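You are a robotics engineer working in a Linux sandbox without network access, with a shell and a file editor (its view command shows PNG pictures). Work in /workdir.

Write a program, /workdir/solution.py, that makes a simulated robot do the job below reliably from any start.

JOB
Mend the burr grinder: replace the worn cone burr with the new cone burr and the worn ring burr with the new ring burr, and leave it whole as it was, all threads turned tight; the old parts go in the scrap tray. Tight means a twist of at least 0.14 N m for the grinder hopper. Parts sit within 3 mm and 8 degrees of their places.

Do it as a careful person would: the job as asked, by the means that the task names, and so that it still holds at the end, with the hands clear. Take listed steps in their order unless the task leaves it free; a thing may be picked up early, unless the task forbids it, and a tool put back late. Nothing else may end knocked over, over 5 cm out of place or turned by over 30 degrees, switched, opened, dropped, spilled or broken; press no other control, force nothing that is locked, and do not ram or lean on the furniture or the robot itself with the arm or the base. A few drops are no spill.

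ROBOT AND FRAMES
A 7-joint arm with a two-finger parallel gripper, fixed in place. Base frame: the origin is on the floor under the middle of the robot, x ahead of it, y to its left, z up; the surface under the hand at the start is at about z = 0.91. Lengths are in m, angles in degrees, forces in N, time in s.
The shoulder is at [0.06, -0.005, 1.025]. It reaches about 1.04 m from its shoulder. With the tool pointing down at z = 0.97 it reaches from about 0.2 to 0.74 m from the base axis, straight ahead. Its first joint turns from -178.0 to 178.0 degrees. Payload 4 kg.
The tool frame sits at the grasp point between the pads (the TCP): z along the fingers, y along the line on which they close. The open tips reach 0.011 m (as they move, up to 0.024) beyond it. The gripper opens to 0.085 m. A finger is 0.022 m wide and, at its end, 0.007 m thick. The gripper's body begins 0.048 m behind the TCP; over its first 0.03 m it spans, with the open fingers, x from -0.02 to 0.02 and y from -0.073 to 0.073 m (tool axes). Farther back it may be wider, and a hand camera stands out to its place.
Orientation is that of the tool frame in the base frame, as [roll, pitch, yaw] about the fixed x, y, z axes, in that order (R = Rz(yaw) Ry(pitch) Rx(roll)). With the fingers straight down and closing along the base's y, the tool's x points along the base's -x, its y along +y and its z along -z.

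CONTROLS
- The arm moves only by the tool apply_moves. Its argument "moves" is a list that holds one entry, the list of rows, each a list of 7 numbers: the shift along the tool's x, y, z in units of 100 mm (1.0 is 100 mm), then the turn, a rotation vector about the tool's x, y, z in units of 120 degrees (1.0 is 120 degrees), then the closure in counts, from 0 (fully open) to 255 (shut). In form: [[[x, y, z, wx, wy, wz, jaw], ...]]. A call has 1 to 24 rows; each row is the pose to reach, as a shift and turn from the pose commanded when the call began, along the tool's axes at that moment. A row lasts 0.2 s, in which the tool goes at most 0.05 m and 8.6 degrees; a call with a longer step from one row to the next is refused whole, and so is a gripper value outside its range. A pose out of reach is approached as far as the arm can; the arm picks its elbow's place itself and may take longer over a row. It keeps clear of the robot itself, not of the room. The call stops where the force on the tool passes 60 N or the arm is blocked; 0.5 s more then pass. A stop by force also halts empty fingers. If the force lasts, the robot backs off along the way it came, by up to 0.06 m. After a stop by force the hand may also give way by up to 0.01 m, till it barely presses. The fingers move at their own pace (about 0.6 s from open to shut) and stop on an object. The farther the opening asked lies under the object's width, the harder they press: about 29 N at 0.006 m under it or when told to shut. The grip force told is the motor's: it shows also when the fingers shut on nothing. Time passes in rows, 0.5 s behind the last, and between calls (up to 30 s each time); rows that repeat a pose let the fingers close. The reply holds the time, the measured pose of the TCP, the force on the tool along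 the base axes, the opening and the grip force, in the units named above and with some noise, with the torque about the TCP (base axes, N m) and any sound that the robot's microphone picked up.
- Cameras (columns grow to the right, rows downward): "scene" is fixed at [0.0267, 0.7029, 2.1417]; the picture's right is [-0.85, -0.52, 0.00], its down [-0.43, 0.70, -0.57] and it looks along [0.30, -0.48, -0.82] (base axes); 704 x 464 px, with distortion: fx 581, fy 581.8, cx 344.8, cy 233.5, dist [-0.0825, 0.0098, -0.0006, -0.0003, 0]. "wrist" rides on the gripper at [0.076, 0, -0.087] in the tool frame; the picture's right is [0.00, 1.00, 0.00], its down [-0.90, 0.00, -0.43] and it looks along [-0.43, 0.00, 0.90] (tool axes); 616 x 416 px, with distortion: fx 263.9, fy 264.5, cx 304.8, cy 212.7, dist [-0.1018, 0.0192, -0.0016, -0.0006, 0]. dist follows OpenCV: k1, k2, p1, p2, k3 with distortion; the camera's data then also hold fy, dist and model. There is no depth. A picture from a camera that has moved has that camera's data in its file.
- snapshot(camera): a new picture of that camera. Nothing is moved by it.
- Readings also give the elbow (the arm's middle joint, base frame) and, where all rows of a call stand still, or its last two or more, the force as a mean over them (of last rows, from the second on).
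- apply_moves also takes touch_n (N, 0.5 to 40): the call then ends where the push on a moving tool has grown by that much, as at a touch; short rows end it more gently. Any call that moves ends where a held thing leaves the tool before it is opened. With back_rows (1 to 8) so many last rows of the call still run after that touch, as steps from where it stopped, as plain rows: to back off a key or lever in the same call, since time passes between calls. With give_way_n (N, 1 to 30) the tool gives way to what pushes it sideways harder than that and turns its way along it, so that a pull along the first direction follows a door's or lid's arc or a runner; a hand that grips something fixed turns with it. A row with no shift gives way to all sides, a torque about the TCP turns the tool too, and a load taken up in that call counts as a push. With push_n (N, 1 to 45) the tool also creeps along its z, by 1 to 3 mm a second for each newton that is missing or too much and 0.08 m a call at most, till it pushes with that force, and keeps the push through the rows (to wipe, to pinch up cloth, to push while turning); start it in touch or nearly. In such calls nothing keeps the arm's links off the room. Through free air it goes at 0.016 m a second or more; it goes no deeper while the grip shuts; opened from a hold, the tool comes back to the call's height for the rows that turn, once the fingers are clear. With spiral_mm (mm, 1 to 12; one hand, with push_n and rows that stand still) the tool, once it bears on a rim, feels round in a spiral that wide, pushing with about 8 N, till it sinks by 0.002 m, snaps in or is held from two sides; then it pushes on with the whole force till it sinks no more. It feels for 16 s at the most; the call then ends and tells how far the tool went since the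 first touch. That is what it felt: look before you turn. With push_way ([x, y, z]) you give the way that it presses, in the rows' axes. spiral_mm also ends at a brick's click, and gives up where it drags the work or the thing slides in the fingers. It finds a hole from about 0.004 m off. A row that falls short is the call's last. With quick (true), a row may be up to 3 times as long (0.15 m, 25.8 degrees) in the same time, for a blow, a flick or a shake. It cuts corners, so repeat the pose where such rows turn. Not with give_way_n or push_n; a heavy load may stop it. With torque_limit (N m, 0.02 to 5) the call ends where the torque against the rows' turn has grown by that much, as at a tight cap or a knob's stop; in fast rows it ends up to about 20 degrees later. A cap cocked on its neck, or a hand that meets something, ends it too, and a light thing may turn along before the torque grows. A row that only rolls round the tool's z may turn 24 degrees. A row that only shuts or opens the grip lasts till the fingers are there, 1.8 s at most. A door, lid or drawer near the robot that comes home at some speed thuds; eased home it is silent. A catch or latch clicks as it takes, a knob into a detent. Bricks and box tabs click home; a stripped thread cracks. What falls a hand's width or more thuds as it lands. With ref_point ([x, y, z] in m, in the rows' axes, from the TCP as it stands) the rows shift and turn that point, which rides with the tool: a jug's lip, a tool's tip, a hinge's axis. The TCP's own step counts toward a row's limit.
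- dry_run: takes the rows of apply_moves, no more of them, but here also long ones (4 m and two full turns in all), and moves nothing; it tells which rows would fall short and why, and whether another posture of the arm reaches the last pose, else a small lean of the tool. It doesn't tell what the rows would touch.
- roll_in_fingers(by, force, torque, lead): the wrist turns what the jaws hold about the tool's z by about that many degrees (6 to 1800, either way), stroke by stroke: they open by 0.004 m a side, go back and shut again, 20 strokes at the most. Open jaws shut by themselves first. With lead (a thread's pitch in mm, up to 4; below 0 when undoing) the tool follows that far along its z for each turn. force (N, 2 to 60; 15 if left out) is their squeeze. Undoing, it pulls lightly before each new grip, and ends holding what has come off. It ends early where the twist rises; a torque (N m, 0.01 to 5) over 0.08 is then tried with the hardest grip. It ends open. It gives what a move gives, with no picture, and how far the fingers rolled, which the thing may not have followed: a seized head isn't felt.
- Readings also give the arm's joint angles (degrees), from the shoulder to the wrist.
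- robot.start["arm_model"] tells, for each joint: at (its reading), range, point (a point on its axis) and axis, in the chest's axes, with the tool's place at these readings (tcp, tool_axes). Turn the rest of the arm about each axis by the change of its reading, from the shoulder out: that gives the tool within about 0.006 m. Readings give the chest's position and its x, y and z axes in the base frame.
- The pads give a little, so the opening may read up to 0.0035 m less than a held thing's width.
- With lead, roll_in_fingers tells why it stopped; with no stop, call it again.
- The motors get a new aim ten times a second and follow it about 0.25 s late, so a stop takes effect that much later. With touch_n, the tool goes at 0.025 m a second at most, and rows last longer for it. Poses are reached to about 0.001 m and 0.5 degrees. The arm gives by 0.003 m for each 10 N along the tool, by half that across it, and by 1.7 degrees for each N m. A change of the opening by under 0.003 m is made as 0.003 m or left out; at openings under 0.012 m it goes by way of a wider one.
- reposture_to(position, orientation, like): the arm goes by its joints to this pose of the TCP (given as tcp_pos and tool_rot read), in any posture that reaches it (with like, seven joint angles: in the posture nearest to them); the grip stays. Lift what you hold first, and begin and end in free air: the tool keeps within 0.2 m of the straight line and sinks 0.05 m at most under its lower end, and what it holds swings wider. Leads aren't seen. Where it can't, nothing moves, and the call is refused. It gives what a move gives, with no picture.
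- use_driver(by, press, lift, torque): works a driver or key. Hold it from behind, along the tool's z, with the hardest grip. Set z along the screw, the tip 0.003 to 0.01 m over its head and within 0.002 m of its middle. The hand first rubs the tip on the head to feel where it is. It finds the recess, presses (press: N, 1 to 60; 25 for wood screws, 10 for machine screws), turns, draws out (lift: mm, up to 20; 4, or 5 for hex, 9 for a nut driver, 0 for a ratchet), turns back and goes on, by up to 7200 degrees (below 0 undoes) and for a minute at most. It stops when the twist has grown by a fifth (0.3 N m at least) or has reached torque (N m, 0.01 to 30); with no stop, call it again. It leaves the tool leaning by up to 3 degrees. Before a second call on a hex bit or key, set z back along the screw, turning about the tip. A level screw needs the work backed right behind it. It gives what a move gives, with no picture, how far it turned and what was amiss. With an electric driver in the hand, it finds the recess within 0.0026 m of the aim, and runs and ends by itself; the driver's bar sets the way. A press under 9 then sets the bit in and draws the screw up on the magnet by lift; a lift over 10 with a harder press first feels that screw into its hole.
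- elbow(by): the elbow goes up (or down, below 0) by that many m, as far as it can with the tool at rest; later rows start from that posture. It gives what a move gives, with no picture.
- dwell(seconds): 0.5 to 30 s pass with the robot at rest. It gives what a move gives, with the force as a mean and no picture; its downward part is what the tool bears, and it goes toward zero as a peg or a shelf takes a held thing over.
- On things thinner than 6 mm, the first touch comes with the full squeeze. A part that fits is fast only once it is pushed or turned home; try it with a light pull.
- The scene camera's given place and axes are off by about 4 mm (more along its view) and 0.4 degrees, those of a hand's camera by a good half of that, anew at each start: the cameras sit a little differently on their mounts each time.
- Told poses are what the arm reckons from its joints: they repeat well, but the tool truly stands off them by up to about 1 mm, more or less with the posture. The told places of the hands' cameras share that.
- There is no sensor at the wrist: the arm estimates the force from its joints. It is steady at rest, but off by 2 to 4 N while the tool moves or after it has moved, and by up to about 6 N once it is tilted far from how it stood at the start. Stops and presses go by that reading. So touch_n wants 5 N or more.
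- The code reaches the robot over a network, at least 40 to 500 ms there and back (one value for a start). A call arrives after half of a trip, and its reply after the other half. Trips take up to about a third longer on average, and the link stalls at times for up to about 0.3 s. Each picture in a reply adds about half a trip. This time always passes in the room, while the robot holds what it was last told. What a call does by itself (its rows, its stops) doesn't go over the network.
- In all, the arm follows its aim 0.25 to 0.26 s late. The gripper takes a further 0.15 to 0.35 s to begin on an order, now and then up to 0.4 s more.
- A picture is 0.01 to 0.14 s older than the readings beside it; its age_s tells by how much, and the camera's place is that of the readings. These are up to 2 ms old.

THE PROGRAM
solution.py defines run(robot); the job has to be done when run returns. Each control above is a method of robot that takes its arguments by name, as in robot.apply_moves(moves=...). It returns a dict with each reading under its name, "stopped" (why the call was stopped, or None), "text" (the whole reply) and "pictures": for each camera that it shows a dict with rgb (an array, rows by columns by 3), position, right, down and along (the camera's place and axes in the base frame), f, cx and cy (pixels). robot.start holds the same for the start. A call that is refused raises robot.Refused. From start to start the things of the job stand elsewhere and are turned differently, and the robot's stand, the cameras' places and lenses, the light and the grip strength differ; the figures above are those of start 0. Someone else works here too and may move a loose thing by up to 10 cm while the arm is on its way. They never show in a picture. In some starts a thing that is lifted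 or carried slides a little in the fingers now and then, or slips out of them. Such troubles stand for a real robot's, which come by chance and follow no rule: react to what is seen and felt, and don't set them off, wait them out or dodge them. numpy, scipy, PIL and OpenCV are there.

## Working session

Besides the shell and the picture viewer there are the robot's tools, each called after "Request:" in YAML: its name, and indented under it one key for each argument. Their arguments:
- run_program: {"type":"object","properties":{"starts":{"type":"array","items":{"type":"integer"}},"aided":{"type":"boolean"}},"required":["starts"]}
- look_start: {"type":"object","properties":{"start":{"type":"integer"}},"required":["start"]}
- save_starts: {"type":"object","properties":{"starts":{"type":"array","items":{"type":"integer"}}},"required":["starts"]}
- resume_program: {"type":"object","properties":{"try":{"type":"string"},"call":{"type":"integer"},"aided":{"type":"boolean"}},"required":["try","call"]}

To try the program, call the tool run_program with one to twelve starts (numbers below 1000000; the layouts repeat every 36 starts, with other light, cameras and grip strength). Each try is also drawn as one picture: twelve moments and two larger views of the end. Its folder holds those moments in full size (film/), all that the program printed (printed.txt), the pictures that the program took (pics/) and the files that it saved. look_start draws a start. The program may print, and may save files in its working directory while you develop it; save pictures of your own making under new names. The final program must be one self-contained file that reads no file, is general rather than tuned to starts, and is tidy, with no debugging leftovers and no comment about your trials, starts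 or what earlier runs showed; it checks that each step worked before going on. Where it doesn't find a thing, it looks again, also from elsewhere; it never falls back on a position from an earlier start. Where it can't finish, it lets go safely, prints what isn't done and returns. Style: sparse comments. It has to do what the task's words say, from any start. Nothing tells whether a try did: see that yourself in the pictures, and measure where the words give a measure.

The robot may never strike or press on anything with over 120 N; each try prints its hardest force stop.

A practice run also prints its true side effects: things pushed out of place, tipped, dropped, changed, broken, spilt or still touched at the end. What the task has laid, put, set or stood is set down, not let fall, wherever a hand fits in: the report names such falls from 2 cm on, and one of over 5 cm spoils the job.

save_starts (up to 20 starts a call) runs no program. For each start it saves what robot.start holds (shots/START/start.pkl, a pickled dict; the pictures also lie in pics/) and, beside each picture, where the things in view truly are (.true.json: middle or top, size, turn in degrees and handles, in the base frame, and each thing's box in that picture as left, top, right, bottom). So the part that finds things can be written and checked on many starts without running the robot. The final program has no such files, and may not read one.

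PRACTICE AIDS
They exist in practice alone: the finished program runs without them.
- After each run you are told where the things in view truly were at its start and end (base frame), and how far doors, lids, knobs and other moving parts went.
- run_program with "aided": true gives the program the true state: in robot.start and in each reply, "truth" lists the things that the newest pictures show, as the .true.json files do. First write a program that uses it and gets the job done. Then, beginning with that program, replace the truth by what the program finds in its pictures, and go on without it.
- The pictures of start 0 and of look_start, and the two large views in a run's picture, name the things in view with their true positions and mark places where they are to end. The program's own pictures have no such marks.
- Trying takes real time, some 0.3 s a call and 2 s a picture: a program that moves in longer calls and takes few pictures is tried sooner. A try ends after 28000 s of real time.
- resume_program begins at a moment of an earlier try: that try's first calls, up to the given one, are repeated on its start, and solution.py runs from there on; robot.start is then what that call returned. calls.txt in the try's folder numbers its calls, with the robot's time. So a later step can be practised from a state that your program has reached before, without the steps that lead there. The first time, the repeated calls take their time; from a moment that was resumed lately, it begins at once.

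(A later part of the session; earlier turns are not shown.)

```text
!! MOVED None new ring burr [0.322, 0.459, 1.091] 132.0 -> [0.361, 0.457, 1.085] 65.0 93
{'name': 'grinder hopper', 'centre': [0.388, 0.445, 1.089], 'size': [0.059, 0.059, 0.078], 'yaw': 67.0, 'tilt': 90, 'foot_top_z': [1.048, 1.13]} {'name': 'burr grinder', 'centre': [0.309, 0.451, 0.994], 'size': [0.124, 0.155, 0.168], 'yaw': -45.0, 'tilt': 0, 'foot_top_z': [0.91, 1.078]}

start 7: the program ran to its end; ended at 521 s after 232 calls; force stops 0; side effects: none; picture: runs/013_start7/film.png
truly, at the start (base frame, m): new cone burr middle [0.292, 0.247, 0.935], turned 108.0 degrees; new ring burr middle [0.469, 0.334, 0.923], turned -35.0 degrees; grinder hopper middle [0.45, 0.1, 1.099], turned -90.0 degrees; scrap tray top [0.439, -0.111, 0.914], turned -88.0 degrees; scrap tray middle [0.439, -0.111, 0.924], turned -88.0 degrees; burr grinder middle [0.438, 0.1, 0.994], turned -90.0 degrees; grinder leaflet middle [0.649, 0.155, 1.043], turned -86.0 degrees
truly, at the end (base frame, m): new cone burr middle [0.45, 0.1, 1.082], turned 23.0 degrees; new ring burr middle [0.506, 0.265, 0.923], turned 161.0 degrees; grinder hopper middle [0.45, 0.1, 1.099], turned -101.0 degrees; worn cone burr middle [0.438, -0.081, 0.936], turned -90.0 degrees; worn ring burr middle [0.441, -0.142, 0.927], turned 94.0 degrees; scrap tray top [0.439, -0.111, 0.914], turned -88.0 degrees; burr grinder middle [0.437, 0.1, 0.994], turned -90.0 degrees; grinder leaflet middle [0.656, 0.155, 1.043], turned -87.0 degrees; scrap tray middle [0.439, -0.111, 0.924], turned -88.0 degrees; spares pad middle [0.307, 0.3, 0.912], turned -127.0 degrees
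truly, parts that move: tap spout turns from 0 (shut) to 60 (open) degrees: 0 at the start, 0 to 0 on the way, 0 at the end; tap lever turns from 0 (shut) to 40 (open) degrees: 0 at the start, 0 to 0 on the way, 0 at the end
er new cone burr 281.4 inhand [-0.7  0.5 26.2] yaw 168.6 tilt 1 w 0.0137
touch new cone burr -1.4
touch new cone burr 287.3 inhand [-0.6  0.1 25.6] yaw 168.6 tilt 0 w 0.0137
cone 0 -1.4
seated cone 290.9 inhand [-0.6  0.1 25.6] yaw 168.5 tilt 0 w 0.0137
{'name': 'new cone burr', 'centre': [0.45, 0.1, 1.082], 'size': [0.024, 0.028, 0.044], 'yaw': 23.0, 'tilt': 0, 'foot_top_z': [1.06, 1.104]}
!! MOVED None new ring burr [0.469, 0.334, 0.923] -35.0 -> [0.491, 0.383, 0.923] -33.0 0
gripped new ring burr 329.7 inhand [15.9 23.4 11.9] yaw 57.0 tilt 90 w 0.0
held new ring burr 333.5 inhand [ 15.4  22.2 237.2] yaw 57.0 tilt 90 w 0.0
held new ring burr 338.7 inhand [ -8.4 -32.9  27.4] yaw 56.0 tilt 90 w 0.0
stood new ring burr 345.2 inhand [-16.6 -57.8   7.5] yaw 40.0 tilt 90 w 0.0696
gripped new ring burr 383.9 inhand [-0.2 -0.5 10.2] yaw 0.0 tilt 89 w 0.0252
held new ring burr 387.9 inhand [-0.6 -0.5 10.2] yaw 0.1 tilt 89 w 0.0252
held new ring burr 390.9 inhand [ 0.4 -0.4 10.7] yaw 0.1 tilt 89 w 0.0252
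over new ring burr 393.0 inhand [0.1 0.1 6.5] yaw 0.1 tilt 90 w 0.0256
touch new ring burr 17.2
touch new ring burr 396.4 inhand [ -1.3   0.4 -14.8] yaw 0.1 tilt 89 w 0.0264
spiral ['chest position: [-0.0002, 0.0002, 1.0247]', 'chest axes: [[1.0, 0.0, 0.0002], [0.0, 1.0, 0.0001], [-0.0002, -0.0001, 1.0]]'] 17.0
spiral 414.4 inhand [ -1.4  -0.4 -15. ] yaw 0.0 tilt 89 w 0.0264
!! SOUND heard thud
!! MOVED None new ring burr [0.45, 0.102, 1.126] -90.0 -> [0.506, 0.265, 0.923] 161.0 0
!! MOVED None grinder leaflet [0.649, 0.155, 1.043] -86.0 -> [0.656, 0.155, 1.043] -87.0 0
{'name': 'new ring burr', 'centre': [0.506, 0.265, 0.923], 'size': [0.051, 0.044, 0.026], 'yaw': 161.0, 'tilt': 0, 'foot_top_z': [0.91, 0.936]}
gripped grinder hopper 450.6 inhand [-0.3 -0.  14.4] yaw 154.9 tilt 0 w 0.0588
held grinder hopper 454.6 inhand [ 0.1  0.1 14.1] yaw 154.8 tilt 1 w 0.0588
held grinder hopper 463.2 inhand [-0.6 -0.1 14.2] yaw 154.6 tilt 0 w 0.0588
over grinder hopper 465.8 inhand [-0.5 -0.2 14. ] yaw 154.7 tilt 0 w 0.0588
touch grinder hopper 8.1
touch grinder hopper 471.2 inhand [-0.6  0.2 15.1] yaw 154.7 tilt 0 w 0.0588
do the twist at the wrist rose to the torque asked for 536.0 1.1153 517.4
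{'name': 'grinder hopper', 'centre': [0.45, 0.1, 1.099], 'size': [0.059, 0.059, 0.078], 'yaw': -101.0, 'tilt': 0, 'foot_top_z': [1.06, 1.138]} {'name': 'burr grinder', 'centre': [0.437, 0.1, 0.994], 'size': [0.124, 0.155, 0.168], 'yaw': -90.0, 'tilt': 0, 'foot_top_z': [0.91, 1.078]}

start 8: the program ran to its end; ended at 412 s after 205 calls; force stops 0; side effects: none; picture: runs/013_start8/film.png
truly, at the start (base frame, m): new cone burr middle [0.634, -0.205, 0.932], turned -27.0 degrees; new ring burr middle [0.275, -0.042, 0.923], turned -152.0 degrees; grinder hopper middle [0.354, -0.283, 1.099], turned -135.0 degrees; worn cone burr middle [0.354, -0.283, 1.082], turned -135.0 degrees; worn ring burr middle [0.354, -0.283, 1.073], turned -135.0 degrees; scrap tray top [0.148, -0.332, 0.914], turned -144.0 degrees; spares pad middle [0.445, -0.092, 0.912], turned -135.0 degrees; burr grinder middle [0.345, -0.274, 0.994], turned -135.0 degrees; grinder leaflet middle [0.476, -0.429, 1.043], turned -135.0 degrees; scrap tray middle [0.148, -0.332, 0.924], turned -144.0 degrees
truly, at the end (base frame, m): new cone burr middle [0.354, -0.283, 1.082], turned -127.0 degrees; new ring burr middle [0.354, -0.283, 1.073], turned 44.0 degrees; grinder hopper middle [0.354, -0.283, 1.099], turned -145.0 degrees; worn cone burr middle [0.172, -0.315, 0.936], turned -144.0 degrees; worn ring burr middle [0.124, -0.35, 0.927], turned 35.0 degrees; scrap tray top [0.148, -0.332, 0.914], turned -144.0 degrees; burr grinder middle [0.345, -0.274, 0.994], turned -135.0 degrees; grinder leaflet middle [0.476, -0.429, 1.043], turned -135.0 degrees; scrap tray middle [0.148, -0.332, 0.924], turned -144.0 degrees; spares pad middle [0.445, -0.092,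 0.912], turned -135.0 degrees
truly, parts that move: tap spout turns from 0 (shut) to 60 (open) degrees: 0 at the start, 0 to 0 on the way, 0 at the end; tap lever turns from 0 (shut) to 40 (open) degrees: 0 at the start, 0 to 0 on the way, 0 at the end
441
tray worn ring burr 177.4 inhand [ 0.2 -0.1 21.3] yaw -0.1 tilt 0 w 0.0441
tray low worn ring burr 179.4 inhand [-1.2  0.1 21.1] yaw -0.1 tilt 0 w 0.0441
gripped worn cone 198.3 inhand [-0.3 -0.2 27.3] yaw -179.9 tilt 1 w 0.0139
held worn cone burr 200.2 inhand [-0.1  0.4 27.5] yaw -179.8 tilt 1 w 0.0139
tray worn cone burr 203.0 inhand [-0.2 -0.  26.7] yaw 179.9 tilt 1 w 0.0139
tray low worn cone burr 205.2 inhand [-0.1  0.1 26.7] yaw -179.1 tilt 1 w 0.0139
!! MOVED None new cone burr [0.634, -0.205, 0.932] -27.0 -> [0.687, -0.212, 0.932] -25.0 0
gripped new cone burr 250.5 inhand [-0.1 -0.2 25.4] yaw 77.5 tilt 0 w 0.0136
held new cone burr 254.1 inhand [-0.1 -0.1 26.3] yaw 76.5 tilt 16 w 0.0136
held new cone burr 258.4 inhand [ 0.1 -0.5 25.1] yaw 77.0 tilt 0 w 0.0136
over new cone burr 260.0 inhand [-0.2  0.3 24.7] yaw 77.0 tilt 0 w 0.0136
touch new cone burr -1.7
touch new cone burr 265.0 inhand [ 0.1 -0.  25.3] yaw 77.1 tilt 0 w 0.0136
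cone 0 -1.8
seated cone 268.2 inhand [ 0.2 -0.  25.2] yaw 77.1 tilt 0 w 0.0136
{'name': 'new cone burr', 'centre': [0.354, -0.283, 1.082], 'size': [0.024, 0.028, 0.044], 'yaw': -127.0, 'tilt': 0, 'foot_top_z': [1.06, 1.104]}
gripped new ring burr 301.4 inhand [ 0.6  0.1 21.3] yaw -85.1 tilt 0 w 0.0441
held new ring burr 305.0 inhand [ 0.1  0.4 21.3] yaw -85.2 tilt 0 w 0.0441
held new ring burr 310.5 inhand [ 0.4  0.1 21.3] yaw -86.2 tilt 0 w 0.0441
over new ring burr 312.1 inhand [ 0.2 -0.1 21.2] yaw -85.2 tilt 0 w 0.0441
touch new ring burr 0.2
touch new ring burr 316.7 inhand [ 0.9  0.1 21.2] yaw -85.2 tilt 0 w 0.0441
{'name': 'new ring burr', 'centre': [0.354, -0.283, 1.073], 'size': [0.051, 0.044, 0.026], 'yaw': 45.0, 'tilt': 0, 'foot_top_z': [1.06, 1.086]}
gripped grinder hopper 349.4 inhand [ 0.2 -0.2 12.9] yaw 169.3 tilt 0 w 0.058
held grinder hopper 352.8 inhand [ 0.3 -0.4 12.8] yaw 169.3 tilt 0 w 0.058
held grinder hopper 356.2 inhand [ 0.1 -0.1 12.8] yaw 169.0 tilt 0 w 0.058
over grinder hopper 357.5 inhand [ 0.4 -0.2 12.8] yaw 169.0 tilt 0 w 0.058
touch grinder hopper 6.5
touch grinder hopper 362.5 inhand [ 0.5  0.7 13.5] yaw 168.0 tilt 0 w 0.058
do the twist at the wrist rose to the torque asked for 519.0 1.1124 408.3
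{'name': 'grinder hopper', 'centre': [0.354, -0.283, 1.099], 'size': [0.059, 0.059, 0.078], 'yaw': -145.0, 'tilt': 0, 'foot_top_z': [1.06, 1.138]} {'name': 'burr grinder', 'centre': [0.345, -0.274, 0.994], 'size': [0.124, 0.155, 0.168], 'yaw': -135.0, 'tilt': 0, 'foot_top_z': [0.91, 1.078]}

start 9: the program ran to its end; ended at 330 s after 203 calls; force stops 0; side effects: none; picture: runs/013_start9/film.png
truly, at the start (base frame, m): new cone burr middle [0.468, -0.282, 0.932], turned 80.0 degrees; new ring burr middle [0.273, -0.164, 0.923], turned 165.0 degrees; grinder hopper middle [0.283, -0.354, 1.099], turned -135.0 degrees; worn cone burr middle [0.283, -0.354, 1.082], turned -135.0 degrees; worn ring burr middle [0.283, -0.354, 1.073], turned -135.0 degrees; scrap tray top [0.165, -0.471, 0.914], turned -133.0 degrees; spares pad middle [0.375, -0.163, 0.912], turned -135.0 degrees; burr grinder middle [0.274, -0.345, 0.994], turned -135.0 degrees
truly, at the end (base frame, m): new cone burr middle [0.534, -0.307, 0.92], turned 74.0 degrees; new ring burr middle [0.283, -0.354, 1.073], turned 45.0 degrees; grinder hopper middle [-0.049, -0.392, 0.949], turned -145.0 degrees; worn cone burr middle [0.186, -0.449, 0.936], turned -135.0 degrees; worn ring burr middle [0.145, -0.493, 0.927], turned 45.0 degrees; scrap tray top [0.165, -0.471, 0.914], turned -133.0 degrees; tap spout middle [0.851, -0.068, 1.182], turned to 0.0 degrees (shut 0.0, open 60.0); tap lever middle [0.864, -0.165, 0.982], turned to 0.0 degrees (shut 0.0, open 40.0); burr grinder middle [0.274, -0.345, 0.994], turned -135.0 degrees; spares pad middle [0.375, -0.163, 0.912], turned -135.0 degrees; grinder leaflet middle [0.333, -0.573, 1.043], turned -138.0 degrees
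truly, parts that move: tap spout turns from 0 (shut) to 60 (open) degrees: 0 at the start, 0 to 0 on the way, 0 at the end; tap lever turns from 0 (shut) to 40 (open) degrees: 0 at the start, 0 to 0 on the way, 0 at the end
[-23.4  65.6 179.3] yaw 166.3 tilt 98 w 0.0
held new cone burr 225.3 inhand [ 167.4 -190.   251.3] yaw -68.2 tilt 98 w 0.0
over new cone burr 226.3 inhand [ 169.8 -190.   215.7] yaw -68.2 tilt 98 w 0.0
touch new cone burr -4.8
touch new cone burr 232.2 inhand [ 339.8 -380.2  186.8] yaw -68.2 tilt 98 w 0.0
cone 0 -23.7
seated cone 234.9 inhand [ 339.9 -380.   167.9] yaw -68.3 tilt 98 w 0.0
{'name': 'new cone burr', 'centre': [0.534, -0.307, 0.92], 'size': [0.024, 0.028, 0.044], 'yaw': 74.0, 'tilt': 98, 'foot_top_z': [0.899, 0.941]}
gripped new ring burr 264.4 inhand [ 0.3  0.3 21. ] yaw -97.3 tilt 0 w 0.0435
held new ring burr 267.6 inhand [-0.2 -0.3 22.1] yaw -101.3 tilt 0 w 0.0432
held new ring burr 271.3 inhand [-0.1 -0.7 22.6] yaw -100.3 tilt 0 w 0.0432
over new ring burr 272.4 inhand [-0.4 -0.1 22. ] yaw -100.4 tilt 0 w 0.0432
touch new ring burr 10.8
touch new ring burr 274.9 inhand [-0.3 -0.3 21.8] yaw -100.4 tilt 0 w 0.0432
!! STOP 282.6 stopped in row 3: it sank and bears again, or is held from two sides; the commanded pose is now the measured one [0.2811, -0.352, 1.0995] 0.0432
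spiral ['chest axes: [[1.0, 0.0, 0.0], [0.0, 1.0, 0.0], [0.0, 0.0, 1.0]]', 'stopped in row 3: it sank and bears again, or is held from two sides; the commanded pose is now the measured one'] 5.5
spiral 282.6 inhand [ 0.6 -0.5 21.5] yaw -100.3 tilt 12 w 0.0432
!! MOVED None new ring burr [0.282, -0.352, 1.078] 44.0 -> [0.283, -0.354, 1.073] 45.0 0
{'name': 'new ring burr', 'centre': [0.283, -0.354, 1.073], 'size': [0.051, 0.044, 0.026], 'yaw': 45.0, 'tilt': 0, 'foot_top_z': [1.06, 1.086]}
gripped grinder hopper 309.4 inhand [ 0.5 -0.2 13.3] yaw -172.9 tilt 0 w 0.0589
!! STOP 311.2 stopped in row 5: the held thing left the tool; the commanded pose is now the measured one [-0.0353, -0.3888, 1.0379] 0.0064
held grinder hopper 311.2 inhand [13.8  0.4 88.9] yaw -159.9 tilt 0 w 0.0064
held grinder hopper 317.6 inhand [-300.2 -143.7  221.3] yaw 2.8 tilt 0 w 0.0
over grinder hopper 318.5 inhand [-300.6 -142.7  193.4] yaw 2.8 tilt 0 w 0.0
touch grinder hopper -5.0
touch grinder hopper 325.1 inhand [-607.  -298.3  112.7] yaw 2.8 tilt 0 w 0.0
do the jaws are shut, and hold nothing 0.0 1.1068 327.3
{'name': 'grinder hopper', 'centre': [-0.049, -0.392, 0.949], 'size': [0.059, 0.059, 0.078], 'yaw': -145.0, 'tilt': 0, 'foot_top_z': [0.91, 0.988]} {'name': 'burr grinder', 'centre': [0.274, -0.345, 0.994], 'size': [0.124, 0.155, 0.168], 'yaw': -135.0, 'tilt': 0, 'foot_top_z': [0.91, 1.078]}

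start 10: the program ran to its end; ended at 350 s after 199 calls; force stops 0; side effects: none; picture: runs/013_start10/film.png
truly, at the start (base frame, m): new cone burr middle [0.464, 0.237, 0.936], turned -145.0 degrees; new ring burr middle [0.608, 0.24, 0.923], turned -13.0 degrees; grinder hopper middle [0.55, 0.1, 1.099], turned -90.0 degrees; scrap tray top [0.538, -0.059, 0.914], turned -96.0 degrees; burr grinder middle [0.538, 0.1, 0.994], turned -90.0 degrees; scrap tray middle [0.538, -0.059, 0.924], turned -96.0 degrees; spares pad middle [0.462, 0.259, 0.912], turned -118.0 degrees; grinder leaflet middle [0.78, 0.073, 1.043], turned -91.0 degrees
truly, at the end (base frame, m): new cone burr middle [0.55, 0.1, 1.082], turned 157.0 degrees; new ring burr middle [0.55, 0.1, 1.073], turned -90.0 degrees; grinder hopper middle [0.55, 0.1, 1.099], turned -100.0 degrees; worn cone burr middle [0.542, -0.029, 0.936], turned -90.0 degrees; worn ring burr middle [0.535, -0.089, 0.927], turned 90.0 degrees; scrap tray top [0.538, -0.059, 0.914], turned -96.0 degrees; burr grinder middle [0.537, 0.1, 0.994], turned -90.0 degrees; grinder leaflet middle [0.78, 0.073, 1.043], turned -91.0 degrees; scrap tray middle [0.538, -0.059, 0.924], turned -96.0 degrees; spares pad middle [0.462, 0.259, 0.912], turned -118.0 degrees
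0.3 20.8] yaw 0.0 tilt 0 w 0.0439
held worn ring burr 140.1 inhand [ 0.3  0.3 20.4] yaw 0.0 tilt 0 w 0.0439
tray worn ring burr 146.0 inhand [ 0.3 -0.1 20.5] yaw -0.0 tilt 0 w 0.0439
tray low worn ring burr 147.5 inhand [-0.6  0.5 20.7] yaw 0.0 tilt 0 w 0.0439
gripped worn cone 162.0 inhand [ 0.  -0.4 26.2] yaw -179.9 tilt 0 w 0.014
held worn cone burr 163.5 inhand [-0.3 -0.2 26.6] yaw -179.9 tilt 0 w 0.014
tray worn cone burr 165.4 inhand [ 0.2  0.2 26.2] yaw -180.0 tilt 0 w 0.014
tray low worn cone burr 167.0 inhand [ 0.3 -0.2 26.6] yaw 180.0 tilt 0 w 0.014
gripped new cone burr 202.3 inhand [ 0.2  0.5 26.9] yaw -55.0 tilt 0 w 0.0135
held new cone burr 205.2 inhand [-0.  -0.4 27.1] yaw -54.9 tilt 0 w 0.0135
held new cone burr 207.5 inhand [-0.3  0.2 26.8] yaw -54.6 tilt 0 w 0.0135
over new cone burr 208.4 inhand [ 0.5 -0.  27.1] yaw -54.6 tilt 0 w 0.0135
touch new cone burr -0.0
touch new cone burr 212.8 inhand [ 0.3 -0.1 27. ] yaw -54.6 tilt 0 w 0.0135
cone 0 -0.0
seated cone 215.5 inhand [ 0.3 -0.1 27. ] yaw -54.9 tilt 0 w 0.0135
{'name': 'new cone burr', 'centre': [0.55, 0.1, 1.082], 'size': [0.024, 0.028, 0.044], 'yaw': 157.0, 'tilt': 0, 'foot_top_z': [1.06, 1.104]}
gripped new ring burr 249.5 inhand [ 0.1 -0.  20.9] yaw 33.1 tilt 0 w 0.0432
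held new ring burr 252.7 inhand [-0.7 -0.3 20.6] yaw 33.1 tilt 5 w 0.0432
held new ring burr 255.4 inhand [ 0.  -0.  21.1] yaw 33.1 tilt 0 w 0.0432
over new ring burr 256.5 inhand [ 0.3  0.3 21. ] yaw 33.1 tilt 0 w 0.0432
touch new ring burr -0.1
touch new ring burr 260.2 inhand [ 0.4 -0.5 20.9] yaw 33.1 tilt 0 w 0.0432
{'name': 'new ring burr', 'centre': [0.55, 0.101, 1.073], 'size': [0.051, 0.044, 0.026], 'yaw': -90.0, 'tilt': 0, 'foot_top_z': [1.06, 1.086]}
gripped grinder hopper 286.5 inhand [ 0.1 -0.  13.2] yaw 158.9 tilt 0 w 0.0593
held grinder hopper 289.4 inhand [-0.5  0.2 13. ] yaw 158.9 tilt 0 w 0.0593
held grinder hopper 296.4 inhand [-0.8 -0.4 13.4] yaw 158.5 tilt 0 w 0.0593
over grinder hopper 297.5 inhand [ 0.1  0.5 13.5] yaw 158.5 tilt 0 w 0.0593
touch grinder hopper 6.2
touch grinder hopper 301.8 inhand [-0.6 -0.1 13.2] yaw 158.5 tilt 0 w 0.0593
do the twist at the wrist rose to the torque asked for 520.0 1.1127 347.3
{'name': 'grinder hopper', 'centre': [0.55, 0.1, 1.099], 'size': [0.059, 0.059, 0.078], 'yaw': -100.0, 'tilt': 0, 'foot_top_z': [1.06, 1.138]} {'name': 'burr grinder', 'centre': [0.537, 0.1, 0.994], 'size': [0.124, 0.155, 0.168], 'yaw': -90.0, 'tilt': 0, 'foot_top_z': [0.91, 1.078]}

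start 13: the program crashed; ended at 232 s after 71 calls; force stops 0; side effects: grinder was pushed out of place; grinder hopper is still touched; picture: runs/013_start13/film.png
truly, at the start (base frame, m): new cone burr middle [0.547, 0.219, 0.932], turned 137.0 degrees; new ring burr middle [0.355, 0.198, 0.927], turned 56.0 degrees; grinder hopper middle [0.5, 0.0, 1.099], turned -90.0 degrees; scrap tray top [0.481, -0.239, 0.914], turned -114.0 degrees; burr grinder middle [0.488, 0.0, 0.994], turned -90.0 degrees; spares pad middle [0.368, 0.196, 0.912], turned -75.0 degrees; grinder leaflet middle [0.693, 0.016, 1.043], turned -94.0 degrees; scrap tray middle [0.481, -0.239, 0.924], turned -114.0 degrees
truly, at the end (base frame, m): new cone burr middle [0.547, 0.219, 0.932], turned 137.0 degrees; new ring burr middle [0.355, 0.198, 0.927], turned 56.0 degrees; grinder hopper middle [0.49, -0.115, 1.112], turned 52.0 degrees; worn cone burr middle [0.489, -0.112, 1.09], turned -112.0 degrees; worn ring burr middle [0.489, -0.111, 1.081], turned -112.0 degrees; scrap tray top [0.481, -0.239, 0.914], turned -114.0 degrees; burr grinder middle [0.474, -0.097, 1.004], turned -112.0 degrees; scrap tray middle [0.481, -0.239, 0.924], turned -114.0 degrees; grinder leaflet middle [0.701, 0.015, 1.043], turned -93.0 degrees; spares pad middle [0.368, 0.196, 0.912], turned -75.0 degrees
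undo it turns too hard, or the strokes slip, at about 1.07 N m -630.0 0.072 132.2
undo it turns too hard, or the strokes slip, at about 1.17 N m -242.0 0.0741 180.0
undo it turns too hard, or the strokes slip, at about 1.17 N m -23.0 0.0728 192.9
held hopper 192.9 inhand [ 3.3  0.4 17.9] yaw -62.8 tilt 0 w 0.0728
held hopper 194.4 inhand [ 3.3 -0.  65.1] yaw -62.9 tilt 0 w 0.0728
held hopper 199.3 inhand [-262.   -21.4   66. ] yaw 103.9 tilt 0 w 0.0728
held hopper 200.9 inhand [-261.4  -20.6  -78.8] yaw 104.0 tilt 0 w 0.0728
set hopper 203.8 inhand [-261.6  -20.  -100.7] yaw 104.0 tilt 0 w 0.0728
gripped worn ring 227.5 inhand [-1.6  0.6 33.2] yaw -0.0 tilt 0 w 0.0676
!! STOP 228.7 stopped in row 4: the held thing left the tool; the commanded pose is now the measured one [0.4996, 0.0003, 1.1445] 0.058
held worn ring burr 228.7 inhand [-0.6  0.6 71.5] yaw -0.0 tilt 0 w 0.058
Traceback (most recent call last):
  File "solution.py", line 311, in run
    try: a.run()
         ~~~~~^^
  File "solution.py", line 280, in run
    s.to_tray('worn ring burr', 1, 0.034)
    ~~~~~~~~~^^^^^^^^^^^^^^^^^^^^^^^^^^^^
  File "solution.py", line 231, in to_tray
    h.go(at(s.xy('scrap tray'), TRAVEL), s.best_yaw(s.xy('scrap tray'))); s.snap('tray ' + name)
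    ~~~~^^^^^^^^^^^^^^^^^^^^^^^^^^^^^^^^^^^^^^^^^^^^^^^^^^^^^^^^^^^^^^^^
  File "solution.py", line 146, in go
    stopped = self.send([poses[k] for k in part], **options)
  File "solution.py", line 185, in wrapped
    r = send(poses, **o)
  File "solution.py", line 115, in send
    self.now = self.robot.apply_moves(moves=[rows], **options)
               ~~~~~~~~~~~~~~~~~~~~~~^^^^^^^^^^^^^^^^^^^^^^^^^
Refused: row 1 steps farther than a row can; nothing moved

start 20: the program ran to its end; ended at 361 s after 208 calls; force stops 0; side effects: none; picture: runs/013_start20/film.png
truly, at the start (base frame, m): new cone burr middle [0.436, 0.086, 0.932], turned -148.0 degrees; new ring burr middle [0.47, 0.232, 0.927], turned 49.0 degrees; grinder hopper middle [0.6, 0.1, 1.099], turned -90.0 degrees; scrap tray top [0.486, -0.071, 0.914], turned -121.0 degrees; burr grinder middle [0.588, 0.1, 0.994], turned -90.0 degrees; scrap tray middle [0.486, -0.071, 0.924], turned -121.0 degrees; spares pad middle [0.497, 0.276, 0.912], turned -78.0 degrees; grinder leaflet middle [0.814, 0.119, 1.043], turned -88.0 degrees
truly, at the end (base frame, m): new cone burr middle [0.6, 0.1, 1.082], turned 30.0 degrees; new ring burr middle [0.599, 0.095, 1.083], turned -94.0 degrees; worn cone burr middle [0.502, -0.045, 0.936], turned -103.0 degrees; worn ring burr middle [0.47, -0.096, 0.927], turned 78.0 degrees; scrap tray top [0.486, -0.071, 0.914], turned -121.0 degrees; spares pad middle [0.497, 0.276, 0.912], turned -78.0 degrees; burr grinder middle [0.587, 0.1, 0.994], turned -90.0 degrees
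orn cone burr 173.6 inhand [ 0.   0.4 26.8] yaw 179.8 tilt 0 w 0.0141
tray worn cone burr 176.4 inhand [ 0.4 -0.  27. ] yaw -179.8 tilt 0 w 0.0141
tray low worn cone burr 178.3 inhand [ 0.7  0.8 26.9] yaw 179.1 tilt 0 w 0.0141
gripped new cone burr 216.5 inhand [ 0.2  0.3 27.3] yaw -140.9 tilt 0 w 0.0141
held new cone burr 219.7 inhand [-0.2  0.7 29.2] yaw -143.9 tilt 0 w 0.0135
held new cone burr 224.4 inhand [-0.2  0.4 29. ] yaw -143.5 tilt 0 w 0.0135
over new cone burr 225.7 inhand [-0.5 -0.1 28.9] yaw -143.5 tilt 0 w 0.0135
touch new cone burr 17.6
touch new cone burr 228.8 inhand [-0.4 -0.4 28.6] yaw -143.5 tilt 0 w 0.0135
cone 7 1.3
seated cone 240.7 inhand [-0.3 -0.  28.3] yaw -143.6 tilt 0 w 0.0135
{'name': 'new cone burr', 'centre': [0.6, 0.1, 1.082], 'size': [0.024, 0.028, 0.044], 'yaw': 25.0, 'tilt': 0, 'foot_top_z': [1.06, 1.104]}
gripped new ring burr 270.6 inhand [ 0.1  0.  21.5] yaw 110.0 tilt 0 w 0.0441
held new ring burr 273.9 inhand [ 0.7 -0.5 21.3] yaw 110.0 tilt 0 w 0.0441
held new ring burr 278.5 inhand [-0.5 -0.3 22.4] yaw 106.0 tilt 0 w 0.0435
over new ring burr 279.8 inhand [-0.   0.1 21.5] yaw 106.0 tilt 0 w 0.0435
touch new ring burr 10.8
touch new ring burr 282.8 inhand [ 0.   0.1 21.8] yaw 106.0 tilt 0 w 0.0435
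spiral ['chest position: [0.0001, 0.0003, 1.0247]', 'chest axes: [[1.0, 0.0, 0.0], [0.0, 1.0, -0.0002], [0.0, 0.0002, 1.0]]'] 9.8
spiral 300.4 inhand [-0.3 -0.3 20.8] yaw 101.9 tilt 0 w 0.0432
{'name': 'new ring burr', 'centre': [0.599, 0.095, 1.083], 'size': [0.051, 0.044, 0.026], 'yaw': -94.0, 'tilt': 2, 'foot_top_z': [1.069, 1.097]}
gripped grinder hopper 337.9 inhand [-0.9  0.  12.9] yaw 160.0 tilt 0 w 0.0591
!! STOP 340.1 stopped in row 6: the held thing left the tool; the commanded pose is now the measured one [0.6395, -0.1495, 1.061] 0.0
held grinder hopper 340.1 inhand [ -4.2 -80.8 120.8] yaw -175.9 tilt 90 w 0.0
held grinder hopper 347.7 inhand [-317.1   42.2  229.5] yaw -51.5 tilt 90 w 0.0
over grinder hopper 348.9 inhand [-317.6   44.2  201.3] yaw -51.5 tilt 90 w 0.0
touch grinder hopper -3.9
touch grinder hopper 355.7 inhand [-635.    86.3  165.9] yaw -51.4 tilt 90 w 0.0
do the jaws are shut, and hold nothing 0.0 1.1081 358.1
{'name': 'grinder hopper', 'centre': [0.699, -0.204, 0.94], 'size': [0.059, 0.059, 0.078], 'yaw': -131.0, 'tilt': 90, 'foot_top_z': [0.903, 0.977]} {'name': 'burr grinder', 'centre': [0.587, 0.1, 0.994], 'size': [0.124, 0.155, 0.168], 'yaw': -90.0, 'tilt': 0, 'foot_top_z': [0.91, 1.078]}

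start 23: the program ran to its end; ended at 424 s after 205 calls; force stops 0; side effects: none; picture: runs/013_start23/film.png
truly, at the start (base frame, m): new cone burr middle [0.34, 0.057, 0.932], turned 151.0 degrees; new ring burr middle [0.359, 0.189, 0.927], turned -121.0 degrees; grinder hopper middle [0.45, -0.05, 1.099], turned -90.0 degrees; scrap tray top [0.427, -0.249, 0.914], turned -88.0 degrees; burr grinder middle [0.438, -0.05, 0.994], turned -90.0 degrees; spares pad middle [0.37, 0.189, 0.912], turned -80.0 degrees; scrap tray middle [0.427, -0.249, 0.924], turned -88.0 degrees; grinder leaflet middle [0.655, -0.152, 1.043], turned -96.0 degrees
truly, at the end (base frame, m): new cone burr middle [0.45, -0.05, 1.082], turned 27.0 degrees; new ring burr middle [0.45, -0.05, 1.073], turned 90.0 degrees; grinder hopper middle [0.45, -0.05, 1.099], turned -101.0 degrees; worn cone burr middle [0.426, -0.219, 0.936], turned -86.0 degrees; worn ring burr middle [0.428, -0.278, 0.927], turned 90.0 degrees; scrap tray top [0.427, -0.249, 0.914], turned -88.0 degrees; burr grinder middle [0.438, -0.05, 0.994], turned -90.0 degrees; grinder leaflet middle [0.655, -0.152, 1.043], turned -96.0 degrees; scrap tray middle [0.427, -0.249, 0.924], turned -88.0 degrees; spares pad middle [0.37, 0.189, 0.912], turned -80.0 degrees
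20.8] yaw 0.0 tilt 0 w 0.044
held worn ring burr 170.8 inhand [-0.1  0.1 21.2] yaw 0.0 tilt 0 w 0.044
tray worn ring burr 177.4 inhand [ 0.2 -0.1 19.7] yaw 0.0 tilt 0 w 0.044
tray low worn ring burr 179.5 inhand [-1.3  0.4 20.4] yaw -0.0 tilt 0 w 0.044
gripped worn cone 198.8 inhand [-0.   0.7 26.8] yaw -179.9 tilt 0 w 0.014
held worn cone burr 200.9 inhand [-0.2  0.  27.2] yaw -179.8 tilt 0 w 0.014
tray worn cone burr 203.4 inhand [ 0.   0.2 27.2] yaw -176.0 tilt 0 w 0.014
tray low worn cone burr 205.5 inhand [-0.2  0.2 26.5] yaw -175.9 tilt 0 w 0.014
gripped new cone burr 247.3 inhand [-0.  -0.6 27.3] yaw -142.1 tilt 0 w 0.014
held new cone burr 250.8 inhand [-0.6  0.  27.6] yaw -142.1 tilt 0 w 0.014
held new cone burr 254.6 inhand [-0.4  0.3 27.1] yaw -141.7 tilt 0 w 0.014
over new cone burr 256.4 inhand [-0.1 -0.2 26.8] yaw -141.7 tilt 0 w 0.014
touch new cone burr 16.4
touch new cone burr 260.0 inhand [-0.3  0.1 27.4] yaw -141.7 tilt 0 w 0.014
cone 4 0.3
seated cone 268.9 inhand [ 0.2  0.1 27.3] yaw -141.7 tilt 0 w 0.014
{'name': 'new cone burr', 'centre': [0.45, -0.05, 1.082], 'size': [0.024, 0.028, 0.044], 'yaw': 27.0, 'tilt': 0, 'foot_top_z': [1.06, 1.104]}
gripped new ring burr 303.9 inhand [-0.   0.1 21.1] yaw -31.3 tilt 0 w 0.0432
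held new ring burr 307.5 inhand [ 0.7  0.3 21.3] yaw -31.3 tilt 0 w 0.0432
held new ring burr 312.7 inhand [ 0.2 -0.9 21.7] yaw -31.3 tilt 0 w 0.0432
over new ring burr 314.4 inhand [ 0.6 -0.1 20.7] yaw -31.3 tilt 0 w 0.0432
touch new ring burr 0.2
touch new ring burr 318.8 inhand [ 0.5  0.7 21.2] yaw -31.3 tilt 0 w 0.0432
{'name': 'new ring burr', 'centre': [0.45, -0.05, 1.073], 'size': [0.051, 0.044, 0.026], 'yaw': 90.0, 'tilt': 0, 'foot_top_z': [1.06, 1.086]}
gripped grinder hopper 357.5 inhand [ 0.1 -0.3 13.5] yaw 176.2 tilt 0 w 0.0592
held grinder hopper 361.0 inhand [-0.2  0.1 13.1] yaw 176.2 tilt 0 w 0.0592
held grinder hopper 368.6 inhand [ 0.2 -0.5 13.4] yaw 176.3 tilt 0 w 0.0592
over grinder hopper 370.1 inhand [ 0.1 -0.5 12.5] yaw 176.4 tilt 0 w 0.0592
touch grinder hopper 6.5
touch grinder hopper 375.1 inhand [ 0.5  0.  13.5] yaw 176.4 tilt 0 w 0.0592
do the twist at the wrist rose to the torque asked for 536.0 1.1151 420.6
{'name': 'grinder hopper', 'centre': [0.45, -0.05, 1.099], 'size': [0.059, 0.059, 0.078], 'yaw': -101.0, 'tilt': 0, 'foot_top_z': [1.06, 1.138]} {'name': 'burr grinder', 'centre': [0.438, -0.05, 0.994], 'size': [0.124, 0.155, 0.168], 'yaw': -90.0, 'tilt': 0, 'foot_top_z': [0.91, 1.078]}

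start 32: the program crashed; ended at 16 s after 16 calls; force stops 0; side effects: none; picture: runs/013_start32/film.png
truly, at the start (base frame, m): new cone burr middle [0.689, -0.254, 0.932], turned -158.0 degrees; new ring burr middle [0.461, -0.095, 0.926], turned -2.0 degrees; grinder hopper middle [0.46, -0.318, 1.099], turned -135.0 degrees; scrap tray top [0.306, -0.455, 0.914], turned -142.0 degrees; spares pad middle [0.552, -0.127, 0.912], turned -135.0 degrees; burr grinder middle [0.451, -0.309, 0.994], turned -135.0 degrees
truly, at the end (base frame, m): new cone burr middle [0.689, -0.254, 0.932], turned -158.0 degrees; new ring burr middle [0.461, -0.095, 0.926], turned -2.0 degrees; grinder hopper middle [0.46, -0.318, 1.099], turned -135.0 degrees; scrap tray top [0.306, -0.455, 0.914], turned -142.0 degrees; burr grinder middle [0.451, -0.309, 0.994], turned -135.0 degrees; scrap tray middle [0.306, -0.455, 0.924], turned -142.0 degrees; grinder leaflet middle [0.553, -0.515, 1.043], turned -142.0 degrees; spares pad middle [0.552, -0.127, 0.912], turned -135.0 degrees
Traceback (most recent call last):
  File "solution.py", line 311, in run
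    try: a.run()
         ~~~~~^^
  File "solution.py", line 264, in run
    s.around(s.G(-0.08, -0.16), TRAVEL, 'survey', (60, 180, 300))
    ~~~~~~~~^^^^^^^^^^^^^^^^^^^^^^^^^^^^^^^^^^^^^^^^^^^^^^^^^^^^^
  File "solution.py", line 210, in around
    s.h.go(at(xy, z), bearing(xy) + r); s.snap(tag)
    ~~~~~~^^^^^^^^^^^^^^^^^^^^^^^^^^^^
  File "solution.py", line 146, in go
    stopped = self.send([poses[k] for k in part], **options)
  File "solution.py", line 185, in wrapped
    r = send(poses, **o)
  File "solution.py", line 115, in send
    self.now = self.robot.apply_moves(moves=[rows], **options)
               ~~~~~~~~~~~~~~~~~~~~~~^^^^^^^^^^^^^^^^^^^^^^^^^
Refused: row 1 steps farther than a row can; nothing moved

start 35: the program ran to its end; ended at 465 s after 233 calls; force stops 0; side effects: none; picture: runs/013_start35/film.png
truly, at the start (base frame, m): new cone burr middle [0.596, -0.191, 0.932], turned 66.0 degrees; new ring burr middle [0.476, -0.273, 0.926], turned -72.0 degrees; grinder hopper middle [0.389, -0.389, 1.099], turned -135.0 degrees; scrap tray top [0.199, -0.523, 0.914], turned -118.0 degrees; spares pad middle [0.433, -0.209, 0.912], turned -116.0 degrees; burr grinder middle [0.38, -0.38, 0.994], turned -135.0 degrees; grinder leaflet middle [0.533, -0.519, 1.043], turned -140.0 degrees
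truly, at the end (base frame, m): new cone burr middle [0.389, -0.389, 1.082], turned -79.0 degrees; new ring burr middle [0.389, -0.389, 1.073], turned -135.0 degrees; grinder hopper middle [0.389, -0.389, 1.099], turned -149.0 degrees; worn cone burr middle [0.213, -0.496, 0.936], turned -131.0 degrees; worn ring burr middle [0.184, -0.55, 0.927], turned 45.0 degrees; scrap tray top [0.199, -0.523, 0.914], turned -118.0 degrees; burr grinder middle [0.38, -0.38, 0.994], turned -135.0 degrees; grinder leaflet middle [0.533, -0.519, 1.043], turned -140.0 degrees; spares pad middle [0.433, -0.209, 0.912], turned -116.0 degrees; scrap tray middle [0.199, -0.523, 0.924], turned -118.0 degrees
truly, parts that move: sink unit cupboard door turns from 0 (shut) to 94 (open) degrees: 0 at the start, 0 to 0 on the way, 0 at the end; tap spout turns from 0 (shut) to 60 (open) degrees: 0 at the start, 0 to 0 on the way, 0 at the end; tap lever turns from 0 (shut) to 40 (open) degrees: 0 at the start, 0 to 0 on the way, 0 at the end
 0 w 0.014
tray worn cone burr 200.9 inhand [-0.7 -0.4 27.6] yaw -176.0 tilt 0 w 0.014
tray low worn cone burr 203.1 inhand [ 0.2  0.5 28.4] yaw -175.9 tilt 0 w 0.014
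gripped new cone burr 246.0 inhand [-0.3 -0.2 27.5] yaw 156.0 tilt 1 w 0.014
held new cone burr 249.6 inhand [-0.9  0.2 27.5] yaw 155.9 tilt 1 w 0.014
held new cone burr 253.9 inhand [-0.1  0.4 30.9] yaw 146.8 tilt 0 w 0.0136
over new cone burr 255.4 inhand [-0.2  0.1 31.2] yaw 146.8 tilt 0 w 0.0136
touch new cone burr 20.2
touch new cone burr 258.8 inhand [ 0.4  0.6 31.2] yaw 146.8 tilt 0 w 0.0136
cone 4 10.4
seated cone 268.1 inhand [ 0.3  0.7 31.4] yaw 148.3 tilt 0 w 0.0136
!! MOVED None new cone burr [0.389, -0.389, 1.088] -85.0 -> [0.389, -0.389, 1.082] -79.0 0
{'name': 'new cone burr', 'centre': [0.389, -0.389, 1.082], 'size': [0.024, 0.028, 0.044], 'yaw': -79.0, 'tilt': 0, 'foot_top_z': [1.06, 1.104]}
gripped new ring burr 302.8 inhand [ 0.  -0.1 20.3] yaw 62.0 tilt 5 w 0.0444
held new ring burr 305.4 inhand [-0.   0.1 21.4] yaw 62.0 tilt 5 w 0.0444
held new ring burr 310.3 inhand [ 0.4 -1.3 21.3] yaw 62.0 tilt 4 w 0.0444
stood new ring burr 315.3 inhand [ 0.1 -0.2 22.3] yaw 61.0 tilt 0 w 0.07
gripped new ring burr 351.3 inhand [-0.2 -0.3 21.3] yaw 61.0 tilt 0 w 0.0437
held new ring burr 355.1 inhand [-0.4  0.1 21.1] yaw 61.1 tilt 5 w 0.0437
held new ring burr 359.2 inhand [ 0.9  0.4 22. ] yaw 62.0 tilt 0 w 0.0437
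over new ring burr 360.9 inhand [ 0.3 -0.2 21.3] yaw 62.0 tilt 0 w 0.0437
touch new ring burr 0.3
touch new ring burr 365.6 inhand [ 0.1 -0.  21.3] yaw 62.0 tilt 0 w 0.0437
{'name': 'new ring burr', 'centre': [0.389, -0.389, 1.073], 'size': [0.051, 0.044, 0.026], 'yaw': -134.0, 'tilt': 0, 'foot_top_z': [1.06, 1.086]}
gripped grinder hopper 398.1 inhand [ 0.3  0.5 12.9] yaw 175.5 tilt 0 w 0.0588
held grinder hopper 401.7 inhand [-0.  -0.3 13.5] yaw 172.5 tilt 0 w 0.0588
held grinder hopper 409.7 inhand [-0.7 -0.7 12.6] yaw 169.8 tilt 0 w 0.0584
over grinder hopper 411.3 inhand [-1.2  0.1 14.9] yaw 169.8 tilt 0 w 0.0584
touch grinder hopper 6.3
touch grinder hopper 416.5 inhand [-0.9  0.1 13.3] yaw 169.8 tilt 0 w 0.0581
do the twist at the wrist rose to the torque asked for 530.0 1.1126 461.6
{'name': 'grinder hopper', 'centre': [0.389, -0.389, 1.099], 'size': [0.059, 0.059, 0.078], 'yaw': -149.0, 'tilt': 0, 'foot_top_z': [1.06, 1.138]} {'name': 'burr grinder', 'centre': [0.38, -0.38, 0.994], 'size': [0.124, 0.155, 0.168], 'yaw': -135.0, 'tilt': 0, 'foot_top_z': [0.91, 1.078]}
```

```bash
cd /workdir; for s in 2 6 7 9 20 35; do echo == $s; grep -E '^!!|^undo' runs/013_start$s/printed.txt | cut -c1-175 | sed 's/; the commanded pose is now the measured one//' | head -7; done; grep -E "worn cone" runs/013_start2/printed.txt | head -4 | cut -c1-120;  grep -E "worn" runs/013_start6/printed.txt | head -9 | cut -c1-120; cat runs/013_start13/calls.txt | sed -n 34,42p
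```

```text
== 2
undo it has come off its thread and is still held -650.0 0.0592 113.5
!! STOP 199.2 stopped in row 6: the held thing left the tool [0.4094, -0.0862, 1.17] 0.0
!! SOUND heard thud
!! STOP 241.2 stopped in row 4: the held thing left the tool [0.4714, 0.3778, 1.0261] 0.0
!! STOP 310.2 stopped in row 3: it sank and bears again, or is held from two sides [0.4506, 0.0978, 1.1033] 0.0431
!! MOVED None new ring burr [0.449, 0.098, 1.078] 88.0 -> [0.45, 0.1, 1.073] 89.0 0
== 6
undo it has come off its thread and is still held -720.0 0.0592 114.5
!! STOP 177.1 stopped in row 4: the held thing left the tool [0.3187, 0.4611, 1.1696] 0.0
!! MOVED None new cone burr [0.317, 0.461, 1.107] -28.0 -> [0.284, 0.445, 1.075] -65.0 114
!! MOVED None worn cone burr [0.343, 0.469, 1.08] -66.0 -> [0.341, 0.478, 1.079] -62.0 89
!! MOVED None new ring burr [0.321, 0.461, 1.096] 131.0 -> [0.322, 0.459, 1.091] 133.0 32
!! MOVED None new cone burr [0.284, 0.443, 1.075] -59.0 -> [0.282, 0.452, 1.074] -91.0 112
!! MOVED None new ring burr [0.322, 0.459, 1.091] 132.0 -> [0.361, 0.457, 1.085] 65.0 93
== 7
undo it has come off its thread and is still held -650.0 0.0592 128.0
!! MOVED None new ring burr [0.469, 0.334, 0.923] -35.0 -> [0.491, 0.383, 0.923] -33.0 0
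!! SOUND heard thud
!! MOVED None new ring burr [0.45, 0.102, 1.126] -90.0 -> [0.506, 0.265, 0.923] 161.0 0
!! MOVED None grinder leaflet [0.649, 0.155, 1.043] -86.0 -> [0.656, 0.155, 1.043] -87.0 0
== 9
undo it has come off its thread and is still held -640.0 0.0592 117.5
!! STOP 221.5 stopped in row 8: the held thing left the tool [0.4684, -0.2814, 1.099] 0.0
!! SOUND heard thud
!! STOP 282.6 stopped in row 3: it sank and bears again, or is held from two sides [0.2811, -0.352, 1.0995] 0.0432
!! MOVED None new ring burr [0.282, -0.352, 1.078] 44.0 -> [0.283, -0.354, 1.073] 45.0 0
!! STOP 311.2 stopped in row 5: the held thing left the tool [-0.0353, -0.3888, 1.0379] 0.0064
== 20
undo it has come off its thread and is still held -610.0 0.0591 104.2
!! STOP 340.1 stopped in row 6: the held thing left the tool [0.6395, -0.1495, 1.061] 0.0
== 35
undo it has come off its thread and is still held -610.0 0.0588 121.9
!! MOVED None new cone burr [0.389, -0.389, 1.088] -85.0 -> [0.389, -0.389, 1.082] -79.0 0
gripped worn cone 195.4 inhand [ 0.3  0.3 27.1] yaw -180.0 tilt 0 w 0.0141
held worn cone burr 197.2 inhand [-0.  -0.3 27.9] yaw -180.0 tilt 0 w 0.0141
tray worn cone burr 199.2 inhand [  69.5 -164.2  249.8] yaw 159.0 tilt 98 w 0.0
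tray low worn cone burr 201.1 inhand [  44.5 -163.5  129.7] yaw 159.0 tilt 98 w 0.0
gripped worn ring 151.4 inhand [-0.2 -0.2 20.9] yaw 0.0 tilt 0 w 0.0439
held worn ring burr 152.9 inhand [-1.3 -0.1 21.1] yaw 0.1 tilt 0 w 0.0439
tray worn ring burr 158.8 inhand [-0.4 -0.1 20.5] yaw -0.0 tilt 0 w 0.0439
tray low worn ring burr 160.3 inhand [ 0.1  0.1 20.8] yaw -0.0 tilt 0 w 0.0439
gripped worn cone 175.6 inhand [ 0.6  0.4 27.2] yaw -179.9 tilt 0 w 0.014
held worn cone burr 177.1 inhand [ 14.4 -18.3  89.7] yaw 161.1 tilt 74 w 0.0
tray worn cone burr 178.8 inhand [-150.   -27.4   90.8] yaw 161.0 tilt 74 w 0.0
tray low worn cone burr 181.1 inhand [-121.6  -21.2  -29.7] yaw 161.1 tilt 74 w 0.0
!! MOVED None worn cone burr [0.343, 0.469, 1.08] -66.0 -> [0.341, 0.478, 1.079] -62.0 89
34 53.0 s apply_moves
35 53.0 s snapshot
36 56.0 s apply_moves
37 56.1 s snapshot
38 58.1 s apply_moves
39 132.2 s roll_in_fingers
40 180.0 s roll_in_fingers
41 192.9 s roll_in_fingers
42 193.0 s snapshot
```

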